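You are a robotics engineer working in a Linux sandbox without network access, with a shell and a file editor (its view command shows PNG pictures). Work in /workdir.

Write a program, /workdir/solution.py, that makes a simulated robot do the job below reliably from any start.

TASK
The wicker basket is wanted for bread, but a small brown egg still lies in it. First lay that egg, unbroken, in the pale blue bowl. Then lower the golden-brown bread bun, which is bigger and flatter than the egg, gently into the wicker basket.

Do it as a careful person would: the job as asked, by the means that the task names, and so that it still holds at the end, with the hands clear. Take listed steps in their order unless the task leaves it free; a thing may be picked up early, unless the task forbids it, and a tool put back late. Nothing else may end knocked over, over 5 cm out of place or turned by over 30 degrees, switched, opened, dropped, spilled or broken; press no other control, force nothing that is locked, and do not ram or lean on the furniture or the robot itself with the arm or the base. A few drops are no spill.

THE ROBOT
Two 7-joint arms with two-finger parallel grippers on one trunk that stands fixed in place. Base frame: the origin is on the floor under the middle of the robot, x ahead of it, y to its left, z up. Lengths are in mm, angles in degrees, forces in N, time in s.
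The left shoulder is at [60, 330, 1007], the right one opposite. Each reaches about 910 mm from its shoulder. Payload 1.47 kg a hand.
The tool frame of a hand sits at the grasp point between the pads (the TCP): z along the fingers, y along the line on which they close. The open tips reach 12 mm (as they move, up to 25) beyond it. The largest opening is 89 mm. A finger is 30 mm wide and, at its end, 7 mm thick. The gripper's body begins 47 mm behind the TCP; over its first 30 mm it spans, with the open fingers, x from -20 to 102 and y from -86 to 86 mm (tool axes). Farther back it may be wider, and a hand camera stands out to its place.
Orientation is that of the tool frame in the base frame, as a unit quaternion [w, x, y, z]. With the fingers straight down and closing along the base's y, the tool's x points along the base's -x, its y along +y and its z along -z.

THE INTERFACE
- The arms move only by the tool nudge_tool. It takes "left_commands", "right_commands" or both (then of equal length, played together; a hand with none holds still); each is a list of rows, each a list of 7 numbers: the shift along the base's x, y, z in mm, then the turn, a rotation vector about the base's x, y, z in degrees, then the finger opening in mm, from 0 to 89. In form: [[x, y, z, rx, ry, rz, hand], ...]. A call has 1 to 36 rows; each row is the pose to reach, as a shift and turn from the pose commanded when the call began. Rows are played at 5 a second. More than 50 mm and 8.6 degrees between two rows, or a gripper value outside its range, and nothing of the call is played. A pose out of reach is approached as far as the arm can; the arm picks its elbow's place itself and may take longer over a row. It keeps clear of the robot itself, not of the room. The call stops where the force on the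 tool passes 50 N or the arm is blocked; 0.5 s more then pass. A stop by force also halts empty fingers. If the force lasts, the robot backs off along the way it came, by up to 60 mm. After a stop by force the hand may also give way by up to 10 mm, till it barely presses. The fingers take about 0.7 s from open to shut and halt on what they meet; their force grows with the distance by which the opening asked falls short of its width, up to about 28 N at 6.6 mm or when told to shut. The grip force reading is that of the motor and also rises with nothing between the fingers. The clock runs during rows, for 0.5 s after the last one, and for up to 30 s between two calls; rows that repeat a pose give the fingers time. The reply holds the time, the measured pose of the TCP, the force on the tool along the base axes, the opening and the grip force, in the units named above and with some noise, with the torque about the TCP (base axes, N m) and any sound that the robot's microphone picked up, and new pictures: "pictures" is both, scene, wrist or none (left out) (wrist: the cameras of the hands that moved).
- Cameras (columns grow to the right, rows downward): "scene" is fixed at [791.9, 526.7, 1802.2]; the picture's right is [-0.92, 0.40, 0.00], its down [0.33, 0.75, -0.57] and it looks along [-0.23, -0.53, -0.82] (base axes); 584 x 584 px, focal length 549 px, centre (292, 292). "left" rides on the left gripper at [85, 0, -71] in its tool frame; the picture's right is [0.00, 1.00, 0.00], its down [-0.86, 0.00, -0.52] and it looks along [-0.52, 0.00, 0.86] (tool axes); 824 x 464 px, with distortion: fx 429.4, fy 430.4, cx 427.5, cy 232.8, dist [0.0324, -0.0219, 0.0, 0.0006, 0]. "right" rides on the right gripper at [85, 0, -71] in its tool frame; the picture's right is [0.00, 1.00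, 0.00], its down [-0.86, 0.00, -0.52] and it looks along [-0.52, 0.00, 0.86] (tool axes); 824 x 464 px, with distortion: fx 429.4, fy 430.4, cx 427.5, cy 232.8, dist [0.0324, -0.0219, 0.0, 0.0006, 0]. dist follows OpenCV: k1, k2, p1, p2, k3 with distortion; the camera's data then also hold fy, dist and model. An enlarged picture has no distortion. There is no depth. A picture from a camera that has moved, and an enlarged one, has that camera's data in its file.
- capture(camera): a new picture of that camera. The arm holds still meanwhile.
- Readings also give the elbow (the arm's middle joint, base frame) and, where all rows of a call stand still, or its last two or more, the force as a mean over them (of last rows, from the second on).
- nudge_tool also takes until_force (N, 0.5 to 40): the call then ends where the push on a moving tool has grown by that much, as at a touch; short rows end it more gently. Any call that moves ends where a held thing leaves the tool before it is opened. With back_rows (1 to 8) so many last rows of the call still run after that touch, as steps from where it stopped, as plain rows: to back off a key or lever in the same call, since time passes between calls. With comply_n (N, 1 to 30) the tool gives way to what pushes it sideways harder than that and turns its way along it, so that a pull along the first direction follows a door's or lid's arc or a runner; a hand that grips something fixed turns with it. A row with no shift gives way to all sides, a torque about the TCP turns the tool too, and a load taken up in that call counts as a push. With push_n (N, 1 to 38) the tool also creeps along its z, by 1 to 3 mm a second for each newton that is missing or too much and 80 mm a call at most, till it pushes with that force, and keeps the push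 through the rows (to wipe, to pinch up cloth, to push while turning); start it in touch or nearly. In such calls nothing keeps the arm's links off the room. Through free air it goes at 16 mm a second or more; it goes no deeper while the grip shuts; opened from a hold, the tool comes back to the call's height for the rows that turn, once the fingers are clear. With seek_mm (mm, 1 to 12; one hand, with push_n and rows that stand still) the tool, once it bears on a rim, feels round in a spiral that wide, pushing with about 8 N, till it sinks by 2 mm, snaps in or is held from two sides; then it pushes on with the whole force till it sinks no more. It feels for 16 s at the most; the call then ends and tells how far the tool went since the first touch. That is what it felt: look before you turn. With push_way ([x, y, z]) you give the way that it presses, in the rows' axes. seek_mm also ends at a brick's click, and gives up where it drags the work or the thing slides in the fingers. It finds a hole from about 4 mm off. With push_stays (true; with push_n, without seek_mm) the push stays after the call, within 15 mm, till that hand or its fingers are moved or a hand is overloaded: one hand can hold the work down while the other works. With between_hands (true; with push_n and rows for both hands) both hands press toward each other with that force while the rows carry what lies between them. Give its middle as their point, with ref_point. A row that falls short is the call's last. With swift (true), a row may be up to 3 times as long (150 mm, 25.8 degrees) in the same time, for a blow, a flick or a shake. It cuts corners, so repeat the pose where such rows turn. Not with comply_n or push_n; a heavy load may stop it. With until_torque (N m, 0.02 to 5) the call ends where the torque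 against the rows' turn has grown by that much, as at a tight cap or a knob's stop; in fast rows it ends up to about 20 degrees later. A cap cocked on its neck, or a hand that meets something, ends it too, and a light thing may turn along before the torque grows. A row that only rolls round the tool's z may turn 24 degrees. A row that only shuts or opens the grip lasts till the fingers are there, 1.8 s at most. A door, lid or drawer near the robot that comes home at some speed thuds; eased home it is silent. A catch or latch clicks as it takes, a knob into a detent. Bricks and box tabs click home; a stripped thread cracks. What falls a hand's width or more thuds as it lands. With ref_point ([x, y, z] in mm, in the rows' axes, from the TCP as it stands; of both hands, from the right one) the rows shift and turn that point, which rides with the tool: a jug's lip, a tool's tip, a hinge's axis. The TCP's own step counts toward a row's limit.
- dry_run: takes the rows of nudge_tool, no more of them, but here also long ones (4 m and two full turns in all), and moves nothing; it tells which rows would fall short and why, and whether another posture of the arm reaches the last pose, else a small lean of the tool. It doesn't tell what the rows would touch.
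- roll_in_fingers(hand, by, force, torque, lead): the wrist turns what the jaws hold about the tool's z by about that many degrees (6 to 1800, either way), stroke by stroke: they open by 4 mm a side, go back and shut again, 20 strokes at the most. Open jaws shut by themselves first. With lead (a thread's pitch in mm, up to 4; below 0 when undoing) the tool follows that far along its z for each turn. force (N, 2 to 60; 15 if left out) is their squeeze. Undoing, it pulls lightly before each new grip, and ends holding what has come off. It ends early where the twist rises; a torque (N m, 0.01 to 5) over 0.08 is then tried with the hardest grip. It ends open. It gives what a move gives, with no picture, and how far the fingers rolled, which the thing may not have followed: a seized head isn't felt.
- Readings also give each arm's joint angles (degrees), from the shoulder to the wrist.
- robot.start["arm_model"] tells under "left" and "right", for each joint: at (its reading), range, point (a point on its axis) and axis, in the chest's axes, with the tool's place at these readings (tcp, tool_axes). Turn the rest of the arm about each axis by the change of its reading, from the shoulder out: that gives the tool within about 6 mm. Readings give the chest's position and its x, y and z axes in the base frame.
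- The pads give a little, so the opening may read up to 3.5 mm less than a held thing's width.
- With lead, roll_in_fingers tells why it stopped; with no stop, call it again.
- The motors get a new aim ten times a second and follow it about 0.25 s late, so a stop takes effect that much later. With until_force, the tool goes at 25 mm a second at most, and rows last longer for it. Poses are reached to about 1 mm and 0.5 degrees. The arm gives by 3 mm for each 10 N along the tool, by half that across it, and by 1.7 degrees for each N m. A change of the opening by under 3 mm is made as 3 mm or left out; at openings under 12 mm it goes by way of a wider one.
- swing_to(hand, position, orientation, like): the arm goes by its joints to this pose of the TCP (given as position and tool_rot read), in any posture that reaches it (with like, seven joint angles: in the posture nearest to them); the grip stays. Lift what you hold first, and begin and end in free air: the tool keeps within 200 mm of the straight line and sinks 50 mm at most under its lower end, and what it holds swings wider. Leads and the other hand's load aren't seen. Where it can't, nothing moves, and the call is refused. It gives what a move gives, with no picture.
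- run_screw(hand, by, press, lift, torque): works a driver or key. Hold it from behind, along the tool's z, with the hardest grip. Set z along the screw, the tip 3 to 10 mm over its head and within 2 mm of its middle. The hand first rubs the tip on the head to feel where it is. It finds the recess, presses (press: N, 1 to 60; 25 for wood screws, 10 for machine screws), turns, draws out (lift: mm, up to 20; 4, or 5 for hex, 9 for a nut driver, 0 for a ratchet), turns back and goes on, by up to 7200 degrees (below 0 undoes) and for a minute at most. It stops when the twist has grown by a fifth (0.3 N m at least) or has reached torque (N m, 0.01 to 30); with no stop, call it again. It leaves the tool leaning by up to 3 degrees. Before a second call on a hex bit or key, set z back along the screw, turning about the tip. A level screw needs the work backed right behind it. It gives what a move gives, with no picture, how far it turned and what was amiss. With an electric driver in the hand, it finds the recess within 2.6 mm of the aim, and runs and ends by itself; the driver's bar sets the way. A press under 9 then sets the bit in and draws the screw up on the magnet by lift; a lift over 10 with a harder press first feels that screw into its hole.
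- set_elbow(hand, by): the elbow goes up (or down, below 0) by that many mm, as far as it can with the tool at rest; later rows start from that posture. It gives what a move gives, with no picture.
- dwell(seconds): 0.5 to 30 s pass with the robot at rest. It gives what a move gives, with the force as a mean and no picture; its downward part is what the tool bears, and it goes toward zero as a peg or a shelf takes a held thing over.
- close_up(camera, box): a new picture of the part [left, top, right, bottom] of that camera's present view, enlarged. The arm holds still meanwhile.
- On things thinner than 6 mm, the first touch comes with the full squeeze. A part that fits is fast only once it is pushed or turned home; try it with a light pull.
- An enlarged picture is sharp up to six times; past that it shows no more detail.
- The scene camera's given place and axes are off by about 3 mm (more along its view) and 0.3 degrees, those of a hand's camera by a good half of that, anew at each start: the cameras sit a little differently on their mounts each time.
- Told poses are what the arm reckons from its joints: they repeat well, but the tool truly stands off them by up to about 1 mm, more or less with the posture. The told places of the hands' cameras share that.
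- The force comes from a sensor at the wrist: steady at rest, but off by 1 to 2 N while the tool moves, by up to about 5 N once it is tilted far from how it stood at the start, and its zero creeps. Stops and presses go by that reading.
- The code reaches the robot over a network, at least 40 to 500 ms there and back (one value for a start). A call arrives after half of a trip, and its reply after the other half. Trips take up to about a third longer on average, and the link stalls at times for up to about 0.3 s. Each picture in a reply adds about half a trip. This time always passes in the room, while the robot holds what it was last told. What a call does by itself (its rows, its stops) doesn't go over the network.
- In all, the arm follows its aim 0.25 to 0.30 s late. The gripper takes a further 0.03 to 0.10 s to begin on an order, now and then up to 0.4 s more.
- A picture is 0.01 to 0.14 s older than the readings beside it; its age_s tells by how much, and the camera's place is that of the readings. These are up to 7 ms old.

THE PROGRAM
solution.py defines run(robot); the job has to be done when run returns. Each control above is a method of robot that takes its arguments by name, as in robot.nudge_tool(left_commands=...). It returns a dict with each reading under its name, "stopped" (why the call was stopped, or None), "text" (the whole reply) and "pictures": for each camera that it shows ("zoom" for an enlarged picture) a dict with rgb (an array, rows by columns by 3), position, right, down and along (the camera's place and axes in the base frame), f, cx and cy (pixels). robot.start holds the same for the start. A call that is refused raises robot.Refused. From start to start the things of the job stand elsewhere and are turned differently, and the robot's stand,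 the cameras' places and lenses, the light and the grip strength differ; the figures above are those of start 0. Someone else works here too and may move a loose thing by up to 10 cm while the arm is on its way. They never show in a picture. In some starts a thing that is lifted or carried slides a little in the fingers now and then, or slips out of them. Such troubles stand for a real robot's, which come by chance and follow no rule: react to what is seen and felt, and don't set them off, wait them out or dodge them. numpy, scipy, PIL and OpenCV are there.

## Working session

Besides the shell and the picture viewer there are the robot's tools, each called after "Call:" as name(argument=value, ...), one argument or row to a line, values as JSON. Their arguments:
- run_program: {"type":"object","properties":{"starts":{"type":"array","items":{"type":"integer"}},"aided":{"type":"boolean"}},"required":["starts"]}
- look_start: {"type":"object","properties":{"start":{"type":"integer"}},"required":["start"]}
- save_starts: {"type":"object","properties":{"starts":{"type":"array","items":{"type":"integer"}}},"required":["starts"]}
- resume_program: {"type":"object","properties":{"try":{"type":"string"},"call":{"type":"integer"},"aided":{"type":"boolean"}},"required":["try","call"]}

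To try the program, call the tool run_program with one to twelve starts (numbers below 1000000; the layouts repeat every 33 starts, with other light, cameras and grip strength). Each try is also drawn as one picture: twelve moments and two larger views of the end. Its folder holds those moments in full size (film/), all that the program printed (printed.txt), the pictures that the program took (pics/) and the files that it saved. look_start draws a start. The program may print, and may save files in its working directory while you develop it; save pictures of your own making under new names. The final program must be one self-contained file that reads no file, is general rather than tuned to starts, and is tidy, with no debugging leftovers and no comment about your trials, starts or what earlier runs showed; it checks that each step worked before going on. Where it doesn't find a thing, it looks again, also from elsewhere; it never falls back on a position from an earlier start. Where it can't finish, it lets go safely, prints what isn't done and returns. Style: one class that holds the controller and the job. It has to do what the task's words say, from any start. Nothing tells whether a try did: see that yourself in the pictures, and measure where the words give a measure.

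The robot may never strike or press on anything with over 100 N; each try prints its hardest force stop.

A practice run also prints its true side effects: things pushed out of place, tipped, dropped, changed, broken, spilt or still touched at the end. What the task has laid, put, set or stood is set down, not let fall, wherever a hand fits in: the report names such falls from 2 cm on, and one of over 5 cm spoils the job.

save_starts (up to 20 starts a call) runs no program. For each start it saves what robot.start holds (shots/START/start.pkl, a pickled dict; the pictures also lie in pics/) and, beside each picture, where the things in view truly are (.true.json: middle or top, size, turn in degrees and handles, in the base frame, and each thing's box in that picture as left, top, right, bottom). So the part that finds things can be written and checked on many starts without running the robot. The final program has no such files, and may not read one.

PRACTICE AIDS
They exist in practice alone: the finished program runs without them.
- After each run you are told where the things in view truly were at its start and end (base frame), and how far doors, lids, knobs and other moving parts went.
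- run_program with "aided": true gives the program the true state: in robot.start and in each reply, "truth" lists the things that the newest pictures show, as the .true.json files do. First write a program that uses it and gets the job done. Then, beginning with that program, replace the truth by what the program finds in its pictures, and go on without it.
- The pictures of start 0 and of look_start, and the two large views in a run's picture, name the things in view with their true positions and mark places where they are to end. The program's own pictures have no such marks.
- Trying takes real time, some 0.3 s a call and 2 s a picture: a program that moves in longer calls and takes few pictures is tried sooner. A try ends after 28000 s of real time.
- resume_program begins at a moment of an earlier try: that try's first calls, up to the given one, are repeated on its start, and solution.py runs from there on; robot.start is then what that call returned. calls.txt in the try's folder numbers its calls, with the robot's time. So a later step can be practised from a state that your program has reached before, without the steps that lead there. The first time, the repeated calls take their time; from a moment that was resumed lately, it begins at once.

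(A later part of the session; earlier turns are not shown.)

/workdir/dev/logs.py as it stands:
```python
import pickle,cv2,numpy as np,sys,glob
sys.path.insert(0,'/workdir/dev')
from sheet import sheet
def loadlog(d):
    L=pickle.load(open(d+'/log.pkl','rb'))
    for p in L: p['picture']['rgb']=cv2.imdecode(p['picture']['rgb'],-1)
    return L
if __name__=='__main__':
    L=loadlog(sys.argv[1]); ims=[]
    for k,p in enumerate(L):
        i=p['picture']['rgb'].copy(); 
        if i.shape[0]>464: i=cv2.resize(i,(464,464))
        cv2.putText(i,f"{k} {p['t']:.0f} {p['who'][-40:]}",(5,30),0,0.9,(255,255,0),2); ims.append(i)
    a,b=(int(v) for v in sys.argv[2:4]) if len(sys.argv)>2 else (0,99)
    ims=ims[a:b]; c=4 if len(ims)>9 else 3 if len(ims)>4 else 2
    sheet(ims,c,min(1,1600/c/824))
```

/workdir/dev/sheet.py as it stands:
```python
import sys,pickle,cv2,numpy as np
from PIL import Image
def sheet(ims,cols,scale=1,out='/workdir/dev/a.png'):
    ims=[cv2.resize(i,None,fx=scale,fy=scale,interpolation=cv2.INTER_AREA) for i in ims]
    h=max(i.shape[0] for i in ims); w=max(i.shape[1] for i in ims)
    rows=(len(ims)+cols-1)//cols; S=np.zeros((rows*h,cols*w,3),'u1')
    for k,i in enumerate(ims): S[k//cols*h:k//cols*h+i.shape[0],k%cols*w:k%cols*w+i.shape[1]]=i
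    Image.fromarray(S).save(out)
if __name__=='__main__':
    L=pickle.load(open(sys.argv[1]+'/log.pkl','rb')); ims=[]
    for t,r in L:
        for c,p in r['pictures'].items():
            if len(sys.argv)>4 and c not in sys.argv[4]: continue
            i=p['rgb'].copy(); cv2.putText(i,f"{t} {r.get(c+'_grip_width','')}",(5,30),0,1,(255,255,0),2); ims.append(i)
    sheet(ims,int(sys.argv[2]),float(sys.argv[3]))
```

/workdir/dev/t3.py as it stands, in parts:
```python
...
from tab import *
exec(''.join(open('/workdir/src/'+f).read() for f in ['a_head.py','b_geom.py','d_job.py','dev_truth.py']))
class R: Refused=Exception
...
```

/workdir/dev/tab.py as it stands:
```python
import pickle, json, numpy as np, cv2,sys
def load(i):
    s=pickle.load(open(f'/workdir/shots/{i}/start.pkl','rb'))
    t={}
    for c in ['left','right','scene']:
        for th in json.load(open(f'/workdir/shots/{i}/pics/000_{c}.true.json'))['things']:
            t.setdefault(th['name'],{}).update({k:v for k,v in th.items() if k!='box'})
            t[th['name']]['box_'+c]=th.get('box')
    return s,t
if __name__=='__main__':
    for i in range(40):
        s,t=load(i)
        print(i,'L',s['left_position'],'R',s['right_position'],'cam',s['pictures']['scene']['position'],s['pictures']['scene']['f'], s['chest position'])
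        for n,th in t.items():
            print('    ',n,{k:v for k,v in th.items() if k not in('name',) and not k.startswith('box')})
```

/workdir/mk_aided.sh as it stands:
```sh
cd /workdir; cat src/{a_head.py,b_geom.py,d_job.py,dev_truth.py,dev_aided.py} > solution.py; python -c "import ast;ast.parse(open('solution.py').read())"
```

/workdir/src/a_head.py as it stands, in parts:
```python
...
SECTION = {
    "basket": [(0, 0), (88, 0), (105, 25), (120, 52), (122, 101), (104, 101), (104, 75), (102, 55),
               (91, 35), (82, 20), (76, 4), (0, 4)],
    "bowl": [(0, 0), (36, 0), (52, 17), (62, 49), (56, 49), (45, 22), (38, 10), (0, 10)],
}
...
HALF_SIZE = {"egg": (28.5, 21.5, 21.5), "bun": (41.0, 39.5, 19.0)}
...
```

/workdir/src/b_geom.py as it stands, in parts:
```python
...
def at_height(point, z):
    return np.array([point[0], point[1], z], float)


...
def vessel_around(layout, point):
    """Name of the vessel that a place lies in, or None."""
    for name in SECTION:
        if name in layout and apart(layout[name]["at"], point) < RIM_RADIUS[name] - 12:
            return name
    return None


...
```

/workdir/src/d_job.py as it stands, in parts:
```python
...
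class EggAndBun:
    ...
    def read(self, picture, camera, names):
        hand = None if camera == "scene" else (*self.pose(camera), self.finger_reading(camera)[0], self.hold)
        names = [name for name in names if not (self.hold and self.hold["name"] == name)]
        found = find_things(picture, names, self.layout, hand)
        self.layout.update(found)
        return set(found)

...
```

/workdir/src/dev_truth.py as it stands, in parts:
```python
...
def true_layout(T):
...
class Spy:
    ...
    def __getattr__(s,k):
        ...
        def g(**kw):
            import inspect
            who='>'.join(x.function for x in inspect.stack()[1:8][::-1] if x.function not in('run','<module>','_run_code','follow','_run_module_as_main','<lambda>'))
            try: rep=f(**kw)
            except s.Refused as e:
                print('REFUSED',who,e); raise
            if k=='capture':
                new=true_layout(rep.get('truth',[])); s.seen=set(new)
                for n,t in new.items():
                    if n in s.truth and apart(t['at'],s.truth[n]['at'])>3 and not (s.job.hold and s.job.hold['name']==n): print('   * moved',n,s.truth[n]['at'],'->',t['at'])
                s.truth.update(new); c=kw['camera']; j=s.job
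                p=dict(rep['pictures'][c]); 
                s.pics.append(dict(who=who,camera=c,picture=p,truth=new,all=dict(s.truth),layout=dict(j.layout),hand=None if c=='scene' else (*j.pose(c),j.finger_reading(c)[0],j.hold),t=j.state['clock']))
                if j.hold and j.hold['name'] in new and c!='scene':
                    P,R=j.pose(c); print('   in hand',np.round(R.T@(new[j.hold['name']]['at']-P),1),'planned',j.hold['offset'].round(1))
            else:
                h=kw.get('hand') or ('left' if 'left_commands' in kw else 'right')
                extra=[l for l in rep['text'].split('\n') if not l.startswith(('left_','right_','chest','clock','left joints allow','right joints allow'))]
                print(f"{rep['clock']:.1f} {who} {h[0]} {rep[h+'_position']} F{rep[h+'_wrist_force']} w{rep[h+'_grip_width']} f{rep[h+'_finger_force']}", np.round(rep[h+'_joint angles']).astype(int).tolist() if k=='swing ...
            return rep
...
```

```bash
cd /workdir; for d in runs/013_*; do echo "== $d"; grep -n -E "moved|stopped|REFUSED|short|\| " $d/printed.txt | grep -v "lower_to_rest" | grep -v "987.\] ->" | cut -c1-200; done; sed -n 1,45p runs/013_start28/printed.txt | cut -c1-130 | tail -25
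```

```text
== runs/013_start10
47:   * moved bun [697. -96. 934.] -> [694. -94. 935.]
== runs/013_start12
== runs/013_start14
45:   * moved bun [ 695. -175.  936.] -> [ 688. -175.  935.]
== runs/013_start15
45:   * moved bun [ 747. -164.  935.] -> [ 743. -164.  935.]
== runs/013_start17
13:   * moved egg [827.  -2. 935.] -> [767. -22. 935.]
14:   * moved basket [837. -30. 960.] -> [770. -56. 960.]
66:   * moved bun [768. -56. 935.] -> [850. -39. 935.]
67:   * moved basket [770. -56. 960.] -> [852. -39. 960.]
== runs/013_start18
== runs/013_start19
13:   * moved egg [806. -52. 935.] -> [768. -53. 935.]
14:   * moved basket [816. -80. 960.] -> [774. -83. 960.]
47:   * moved basket [774. -83. 960.] -> [719. -39. 960.]
81:   * moved bun [720. -38. 935.] -> [809. -86. 935.]
82:   * moved basket [719. -39. 960.] -> [814. -85. 960.]
== runs/013_start20
23:   * moved egg [ 681. -331.  986.] -> [ 676. -334.  941.]
37:   * moved basket [801. -80. 960.] -> [728. -24. 960.]
58:   * moved bun [725. -21. 935.] -> [722. -19. 935.]
72:   * moved bun [722. -19. 935.] -> [795. -81. 935.]
73:   * moved basket [728. -24. 960.] -> [806. -83. 960.]
== runs/013_start27
== runs/013_start28
13:   * moved egg [826.  48. 935.] -> [747.  22. 935.]
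14:   * moved basket [836.  20. 960.] -> [748. -13. 960.]
24:   * moved egg [747.  22. 935.] -> [735.  26. 935.]
25:   * moved basket [748. -13. 960.] -> [732.  -9. 960.]
79:   * moved bun [728.  -9. 935.] -> [849.   8. 935.]
80:   * moved basket [732.  -9. 960.] -> [853.   8. 960.]
== runs/013_start3
== runs/013_start32
45:   * moved bun [ 696. -196.  936.] -> [ 689. -195.  935.]
52.9 transfer>slide_basket>set_fingers r [713.3, -119.2, 1005.0] F[0.2, 0.0, -1.0] w46.0 f0.0  
55.2 transfer>slide_basket>rise>move r [713.5, -119.6, 1070.1] F[0.0, 0.0, -0.5] w46.0 f0.1  
57.7 transfer>inspect>travel>move r [784.0, -227.2, 1160.1] F[-0.3, 0.1, 0.1] w46.0 f0.1  
   * moved egg [747.  22. 935.] -> [735.  26. 935.]
   * moved basket [748. -13. 960.] -> [732.  -9. 960.]
60.6 transfer>inspect>travel>move r [694.4, -26.2, 1213.4] F[-0.1, 0.0, -0.2] w46.0 f0.1  
63.8 transfer>take>approach>hover>travel>move r [734.0, -3.4, 1069.7] F[-0.1, -0.2, 0.0] w58.0 f0.0  
68.4 transfer>take>approach>move r [734.1, 13.5, 993.4] F[-0.7, 0.2, -0.3] w58.0 f0.1  
72.1 transfer>take>move r [734.1, 24.3, 948.3] F[0.1, 0.0, -0.2] w58.0 f0.1  
73.5 transfer>take>set_fingers r [734.1, 24.2, 948.3] F[0.1, 0.0, 0.0] w49.2 f0.1  
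75.0 transfer>take>set_fingers r [734.1, 24.2, 948.3] F[0.0, -0.1, -0.2] w43.2 f0.0  
76.3 transfer>take>set_fingers r [734.1, 24.2, 948.4] F[-0.2, 0.1, 0.0] w42.4 f19.0  
78.5 transfer>take>move r [734.4, 20.1, 963.4] F[-0.5, 0.1, -0.8] w42.4 f18.2  
81.6 transfer>take>rise>move r [733.8, -3.9, 1069.6] F[0.0, 0.0, -1.1] w42.4 f18.2  
85.8 transfer>set_down>approach>hover>travel>move r [817.1, -223.1, 1070.0] F[-0.4, -0.2, -0.3] w42.0 f17.0  
   in hand [-2.8 -0.7 13.1] planned [-2.2 -0.  13.6]
90.0 transfer>set_down>approach>move r [817.4, -223.0, 1000.4] F[0.0, 0.0, -0.7] w42.0 f16.8  
   in hand [-2.9 -0.7 13.2] planned [-2.2 -0.  13.6]
92.6 transfer>set_down>lower_to_rest>move r [817.4, -223.2, 971.1] F[0.0, 0.3, -0.7] w42.0 f17.0  
97.5 transfer>set_down>lower_to_rest>move r [817.3, -223.2, 955.6] F[-0.6, -0.5, 0.3] w42.0 f16.7  stopped in row 22 (right hand):
99.2 transfer>set_down>let_go>set_fingers r [817.3, -223.2, 955.6] F[-0.3, -0.7, 0.1] w52.0 f0.1  
102.4 transfer>set_down>let_go>rise>move r [817.1, -222.6, 1069.6] F[-0.3, 0.3, -0.1] w52.0 f0.1  
104.3 transfer>inspect>travel>move r [784.3, -227.6, 1166.8] F[0.0, 0.1, -0.1] w52.0 f0.1  
   * moved egg [ 819. -222.  987.] -> [ 820. -225.  941.]
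The egg lies in the bowl.
```

```bash
cd /workdir; cat > dev/data.py <<'E'
import sys,glob,pickle; sys.path.insert(0,'/workdir/dev')
import numpy as np,cv2
from logs import loadlog
from tab import load
from sheet import sheet
exec(''.join(open('/workdir/src/'+f).read() for f in ['a_head.py','b_geom.py','dev_truth.py']))
def dataset(pattern='runs/01[13]_*',shots=True):
    D=[]
    if shots:
        for i in sorted(int(x.split('/')[-1]) for x in glob.glob('/workdir/shots/*')):
            s,t=load(i); T=true_layout([{**v,'name':k} for k,v in t.items()])
            D.append(dict(id=f's{i}',who='start',camera='scene',picture=s['pictures']['scene'],all=T,layout={},hand=None))
    for pat in pattern.split():
      for d in sorted(glob.glob('/workdir/'+pat)):
        for k,p in enumerate(loadlog(d)): D.append({**p,'id':d.split('/')[-1].replace('_start','.')+f'.{k}'})
    return D
E
cat > dev/st.py <<'E'
from data import *
def px(p,X):
    d=X-np.array(p['position']); z=d@np.array(p['along']); x=d@np.array(p['right'])/z; y=d@np.array(p['down'])/z
    k=p.get('dist') or [0]*5; r=x*x+y*y; g=1+k[0]*r+k[1]*r*r
    return np.stack([p['f']*x*g+p['cx'],p.get('fy',p['f'])*y*g+p['cy']],-1)
D=dataset(); print(len(D), D[50]['picture'].keys(), D[0]['picture'].keys())
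rows={}
ang=np.linspace(0,2*np.pi,90,endpoint=False); ring=np.c_[np.cos(ang),np.sin(ang),0*ang]
for e in D:
    if e['hand'] and e['hand'][3]: continue
    p=e['picture']; L=np.log(p['rgb'].astype(np.float32)+6); lum=L.mean(2)
    tex=cv2.GaussianBlur(np.abs(cv2.GaussianBlur(lum,(0,0),0.7)-cv2.GaussianBlur(lum,(0,0),2)),(0,0),1.5)
    Lb=cv2.GaussianBlur(L,(0,0),1); F=np.dstack([Lb[...,0]-Lb[...,2],Lb[...,0]-Lb[...,1],Lb[...,1]-Lb[...,2],np.log(tex+.002),lum])
    def samp(c,z,rs):
        u=px(p,np.vstack([at_height(c,z)+r*ring for r in rs])).round().astype(int)
        ok=(u>=0).all(1)&(u[:,0]<F.shape[1])&(u[:,1]<F.shape[0]*(1 if e['hand'] is None else .66))
        return np.median(F[u[ok,1],u[ok,0]],0) if ok.mean()>.5 else None
    T=e['all']
    for n,z,ri,ro in (('egg',None,(4,8,12),(34,40)),('bun',None,(10,20,30),(50,56)),('bowl',959,(30,40,50),(72,80)),('basket',1005,(108,113,118),(135,145))):
        c=T[n]['at']; a=samp(c,z or c[2],ri); b=samp(c,z or c[2],ro)
        if a is None or b is None: continue
        key=(n,vessel_around({k:T[k] for k in SECTION},c) if n in HALF_SIZE else None,'scene' if e['hand'] is None else 'hand')
        rows.setdefault(key,[]).append(np.r_[a,a-b])
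np.set_printoptions(precision=2,suppress=True,linewidth=160)
print('R/B R/G G/B tex lum | diffs')
for k,v in sorted(rows.items(),key=str):
    v=np.array(v); print(k,len(v))
    for q in (0,5,50,95,100): print('   ',q,np.percentile(v,q,0))
E
python dev/st.py
```

```text
371 dict_keys(['position', 'right', 'down', 'along', 'f', 'cx', 'cy', 'fy', 'dist', 'model', 'age_s', 'rgb']) dict_keys(['position', 'right', 'down', 'along', 'f', 'cx', 'cy', 'age_s', 'rgb'])Traceback (most recent call last):
  File "/workdir/dev/st.py", line 20, in <module>
    c=T[n]['at']; a=samp(c,z or c[2],ri); b=samp(c,z or c[2],ro)
                    ~~~~^^^^^^^^^^^^^^^^
  File "/workdir/dev/st.py", line 15, in samp
    u=px(p,np.vstack([at_height(c,z)+r*ring for r in rs])).round().astype(int)
      ~~^^^^^^^^^^^^^^^^^^^^^^^^^^^^^^^^^^^^^^^^^^^^^^^^^^
  File "/workdir/dev/st.py", line 4, in px
    k=p.get('dist') or [0]*5; r=x*x+y*y; g=1+k[0]*r+k[1]*r*r
      ^^^^^^^^^^^^^^^^^^^^^^
ValueError: The truth value of an array with more than one element is ambiguous. Use a.any() or a.all()
```

```bash
cd /workdir; sed -i "s/k=p.get('dist') or \[0\]\*5/k=p.get('dist',[0]*5)/" dev/st.py; python dev/st.py
```

```text
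371 dict_keys(['position', 'right', 'down', 'along', 'f', 'cx', 'cy', 'fy', 'dist', 'model', 'age_s', 'rgb']) dict_keys(['position', 'right', 'down', 'along', 'f', 'cx', 'cy', 'age_s', 'rgb'])
R/B R/G G/B tex lum | diffs
('basket', None, 'hand') 59
    0 [ 0.02  0.01  0.01 -3.25  4.58  0.22  0.11  0.11  0.24  0.01]
    5 [ 0.1   0.06  0.02 -3.13  4.64  0.24  0.12  0.12  0.35  0.06]
    50 [ 0.22  0.13  0.08 -2.85  4.88  0.32  0.15  0.17  0.5   0.19]
    95 [ 0.33  0.18  0.17 -2.57  5.1   0.37  0.17  0.2   0.69  0.37]
    100 [ 0.33  0.19  0.17 -2.51  5.2   0.39  0.18  0.22  0.78  0.39]
('basket', None, 'scene') 69
    0 [ 0.    0.03 -0.03 -2.57  4.44 -0.02 -0.02 -0.01  0.48 -0.51]
    5 [ 0.11  0.07  0.03 -2.39  4.53  0.11  0.06  0.05  0.74 -0.17]
    50 [ 0.22  0.13  0.09 -2.21  4.9   0.24  0.12  0.12  1.01  0.2 ]
    95 [ 0.42  0.21  0.22 -1.99  5.15  0.46  0.21  0.25  1.28  0.35]
    100 [ 0.47  0.24  0.24 -1.86  5.19  0.48  0.23  0.28  1.41  0.47]
('bowl', None, 'hand') 63
    0 [-0.31 -0.14 -0.19 -5.1   4.04 -0.39 -0.17 -0.22 -1.67 -0.38]
    5 [-0.28 -0.12 -0.17 -5.03  4.15 -0.36 -0.16 -0.2  -1.55 -0.29]
    50 [-0.19 -0.06 -0.13 -4.48  4.48 -0.19 -0.07 -0.12 -1.15 -0.08]
    95 [-0.05  0.01 -0.05 -4.06  4.84 -0.05 -0.01 -0.04 -0.64  0.3 ]
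    100 [ 0.03  0.02  0.   -3.97  5.05  0.03  0.01  0.01 -0.57  0.37]
('bowl', None, 'scene') 69
    0 [-0.41 -0.18 -0.23 -4.8   4.06 -0.31 -0.14 -0.17 -1.88 -0.32]
    5 [-0.33 -0.14 -0.2  -4.75  4.34 -0.28 -0.12 -0.15 -1.69 -0.27]
    50 [-0.21 -0.08 -0.13 -4.07  4.77 -0.21 -0.1  -0.12 -0.77  0.13]
    95 [-0.06 -0.02 -0.04 -3.23  5.01 -0.06 -0.05 -0.01  0.16  0.44]
    100 [ 0.01  0.03 -0.   -3.14  5.11  0.02  0.02  0.02  0.27  0.54]
('bun', 'basket', 'hand') 22
    0 [ 0.51  0.2   0.31 -5.05  3.69  0.21  0.06  0.15 -0.8  -0.36]
    5 [ 0.52  0.21  0.31 -4.98  4.01  0.29  0.09  0.2  -0.72 -0.35]
    50 [ 0.73  0.32  0.41 -4.53  4.21  0.38  0.12  0.26 -0.47 -0.23]
    95 [ 0.85  0.36  0.5  -4.11  4.49  0.42  0.14  0.29 -0.15 -0.13]
    100 [ 0.89  0.38  0.51 -4.04  4.52  0.43  0.14  0.29  0.06 -0.12]
('bun', 'basket', 'scene') 14
    0 [ 0.6   0.26  0.33 -4.48  4.03  0.3   0.09  0.19 -1.28 -0.5 ]
    5 [ 0.63  0.27  0.34 -4.37  4.08  0.31  0.1   0.21 -1.24 -0.41]
    50 [ 0.75  0.33  0.42 -4.16  4.23  0.4   0.14  0.26 -0.96 -0.15]
    95 [ 0.88  0.38  0.51 -3.88  4.41  0.46  0.16  0.3  -0.65  0.04]
    100 [ 1.03  0.42  0.61 -3.83  4.42  0.47  0.17  0.3  -0.48  0.13]
('bun', None, 'hand') 58
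    0 [ 0.35  0.16  0.19 -5.11  4.09  0.4   0.16  0.25 -1.74 -0.58]
    5 [ 0.56  0.23  0.28 -5.04  4.11  0.67  0.28  0.39 -1.55 -0.47]
    50 [ 0.64  0.28  0.36 -4.66  4.38  0.75  0.31  0.44 -1.28 -0.38]
    95 [ 0.76  0.34  0.45 -4.31  4.58  0.82  0.35  0.5  -0.71 -0.23]
    100 [ 0.8   0.35  0.46 -3.21  4.83  0.88  0.35  0.53  0.54 -0.04]
('bun', None, 'scene') 55
    0 [ 0.46  0.2   0.26 -4.57  3.88  0.06  0.02  0.03 -1.91 -0.63]
    5 [ 0.5   0.21  0.29 -4.54  3.95  0.47  0.15  0.31 -1.41 -0.56]
    50 [ 0.65  0.29  0.36 -4.22  4.35  0.76  0.3   0.46 -1.1  -0.31]
    95 [ 0.75  0.32  0.47 -3.8   4.56  0.82  0.33  0.49 -0.59  0.09]
    100 [ 0.98  0.39  0.59 -3.6   4.66  0.9   0.35  0.57 -0.41  0.36]
('egg', 'basket', 'hand') 63
    0 [ 0.41  0.29  0.11 -5.19  3.97  0.04  0.1  -0.05 -1.29 -0.15]
    5 [ 0.43  0.31  0.12 -5.09  4.13  0.1   0.12 -0.02 -1.   -0.08]
    50 [ 0.6   0.37  0.22 -4.66  4.46  0.18  0.15  0.03 -0.48  0.17]
    95 [ 0.73  0.44  0.3  -4.24  4.76  0.28  0.19  0.1  -0.    0.36]
    100 [ 0.77  0.45  0.32 -4.15  4.87  0.29  0.19  0.1   0.01  0.41]
('egg', 'basket', 'scene') 54
    0 [ 0.33  0.26  0.07 -4.56  4.16  0.11  0.12 -0.02 -1.7  -0.35]
    5 [ 0.41  0.3   0.1  -4.48  4.26  0.12  0.13 -0.01 -1.38 -0.33]
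    50 [ 0.54  0.36  0.19 -4.05  4.49  0.17  0.15  0.02 -0.74  0.14]
    95 [ 0.74  0.43  0.32 -3.51  4.77  0.32  0.2   0.13 -0.32  0.37]
    100 [ 0.79  0.45  0.34 -3.29  4.92  0.41  0.22  0.18 -0.26  0.41]
('egg', 'bowl', 'hand') 35
    0 [ 0.09  0.08  0.01 -5.11  4.28  0.2   0.1   0.1  -0.86 -0.5 ]
    5 [ 0.33  0.25  0.08 -5.02  4.5   0.4   0.24  0.15 -0.7   0.12]
    50 [ 0.46  0.31  0.15 -4.71  4.75  0.57  0.34  0.24 -0.46  0.51]
    95 [ 0.59  0.37  0.22 -4.29  4.92  0.65  0.36  0.3  -0.22  0.6 ]
    100 [ 0.61  0.37  0.32 -3.41  4.94  0.66  0.37  0.3   0.1   0.68]
('egg', 'bowl', 'scene') 15
    0 [ 0.3   0.23  0.06 -4.3   4.25  0.46  0.29  0.17 -1.1  -0.21]
    5 [ 0.3   0.23  0.07 -4.21  4.36  0.49  0.3   0.18 -0.75 -0.12]
    50 [ 0.43  0.31  0.12 -3.52  4.76  0.52  0.32  0.22 -0.27  0.48]
    95 [ 0.58  0.36  0.22 -3.23  4.94  0.69  0.38  0.3  -0.07  0.66]
    100 [ 0.59  0.36  0.23 -3.19  5.03  0.71  0.39  0.33  0.    0.67]/workdir/dev/st.py:15: RuntimeWarning: invalid value encountered in cast
  u=px(p,np.vstack([at_height(c,z)+r*ring for r in rs])).round().astype(int)
```

```bash
cd /workdir; cat > dev/fm.py <<'E'
from data import *
D={e['id']:e for e in dataset()}
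ims=[]
for k in sys.argv[1:]:
    e=D[k]; rgb=e['picture']['rgb']; rgb=cv2.resize(rgb,None,fx=464/rgb.shape[0],fy=464/rgb.shape[0],interpolation=cv2.INTER_CUBIC)
    L=np.log(rgb.astype(np.float32)+6); lum=L.mean(2)
    tex=cv2.GaussianBlur(np.abs(cv2.GaussianBlur(lum,(0,0),0.7)-cv2.GaussianBlur(lum,(0,0),2)),(0,0),1.5)
    Lb=cv2.GaussianBlur(L,(0,0),1); rg=Lb[...,0]-Lb[...,1]; gb=Lb[...,1]-Lb[...,2]
    cm=lambda x,a,b: cv2.applyColorMap(np.clip((x-a)/(b-a)*255,0,255).astype('u1'),cv2.COLORMAP_TURBO)[...,::-1]
    ims+=[rgb,cm(rg+gb,-.4,.9),cm(rg-0.8*gb,-.1,.3),cm(np.log(tex+.002),-5.2,-2.2)]
sheet(ims,4,0.46)
E
python - <<'E'
import sys; sys.path.insert(0,'/workdir/dev')
from data import *
D=dataset(shots=False)
ims=[e['picture']['rgb'] for e in D if e['hand'] and e['who'].endswith('inspect>look') and e['id'].endswith('.1')]
print([e['id'] for e in D if e['hand'] and e['who'].endswith('inspect>look') and e['id'].endswith('.1')])
sheet(ims,4,0.46)
E
```

```text
['011.0.1', '011.7.1', '013.10.1', '013.12.1', '013.14.1', '013.15.1', '013.17.1', '013.18.1', '013.19.1', '013.20.1', '013.27.1', '013.28.1', '013.3.1', '013.32.1']
```

View /workdir/dev/a.png

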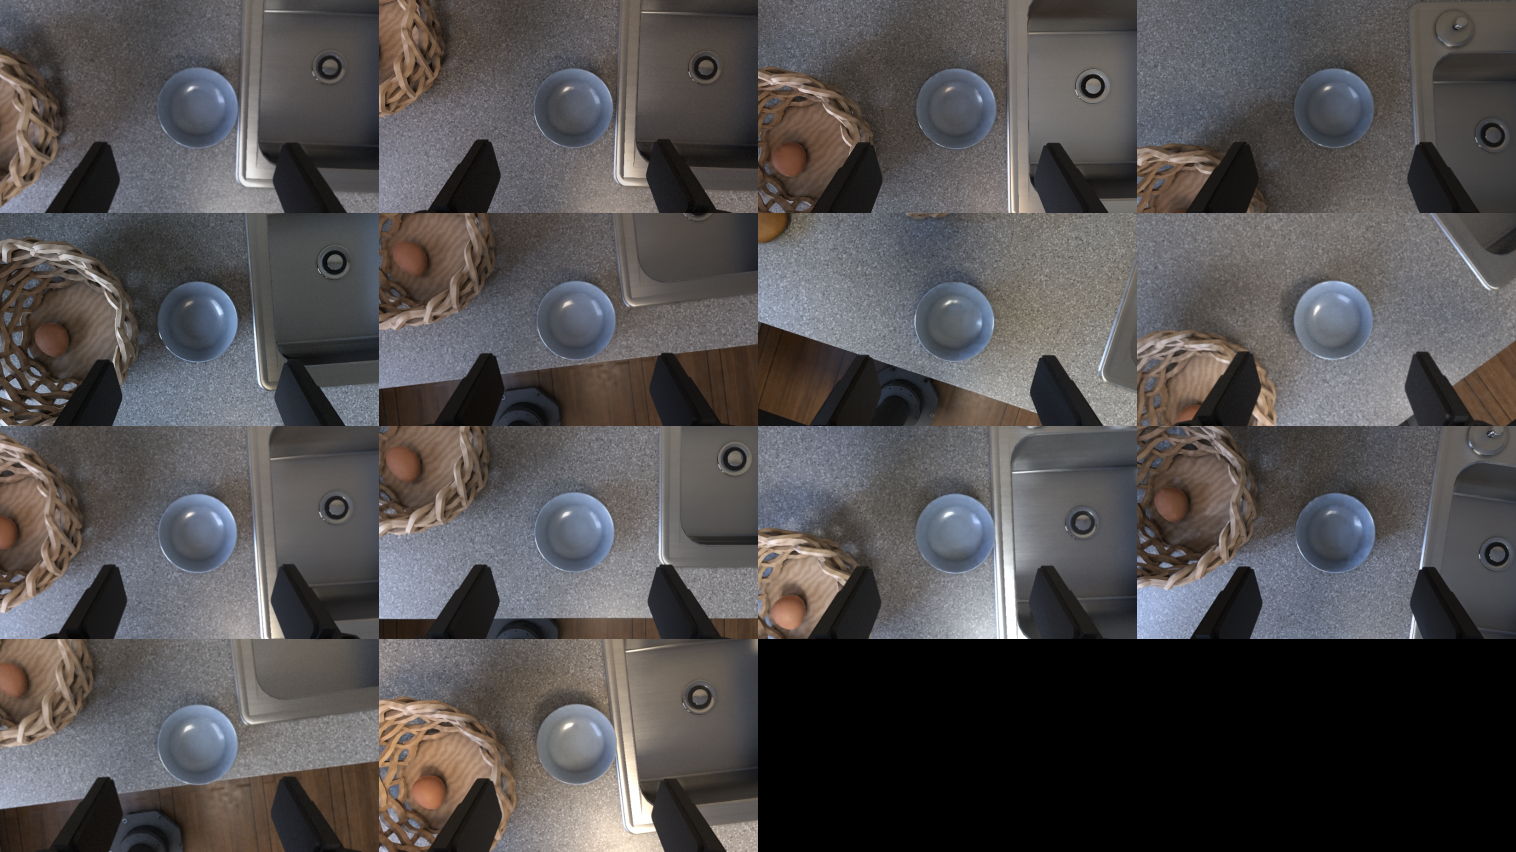

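```bash
cd /workdir/dev; python fm.py 013.18.1 013.14.1 013.18.4 013.18.6 013.27.2 s3 s12
```

```text
(no output)
```

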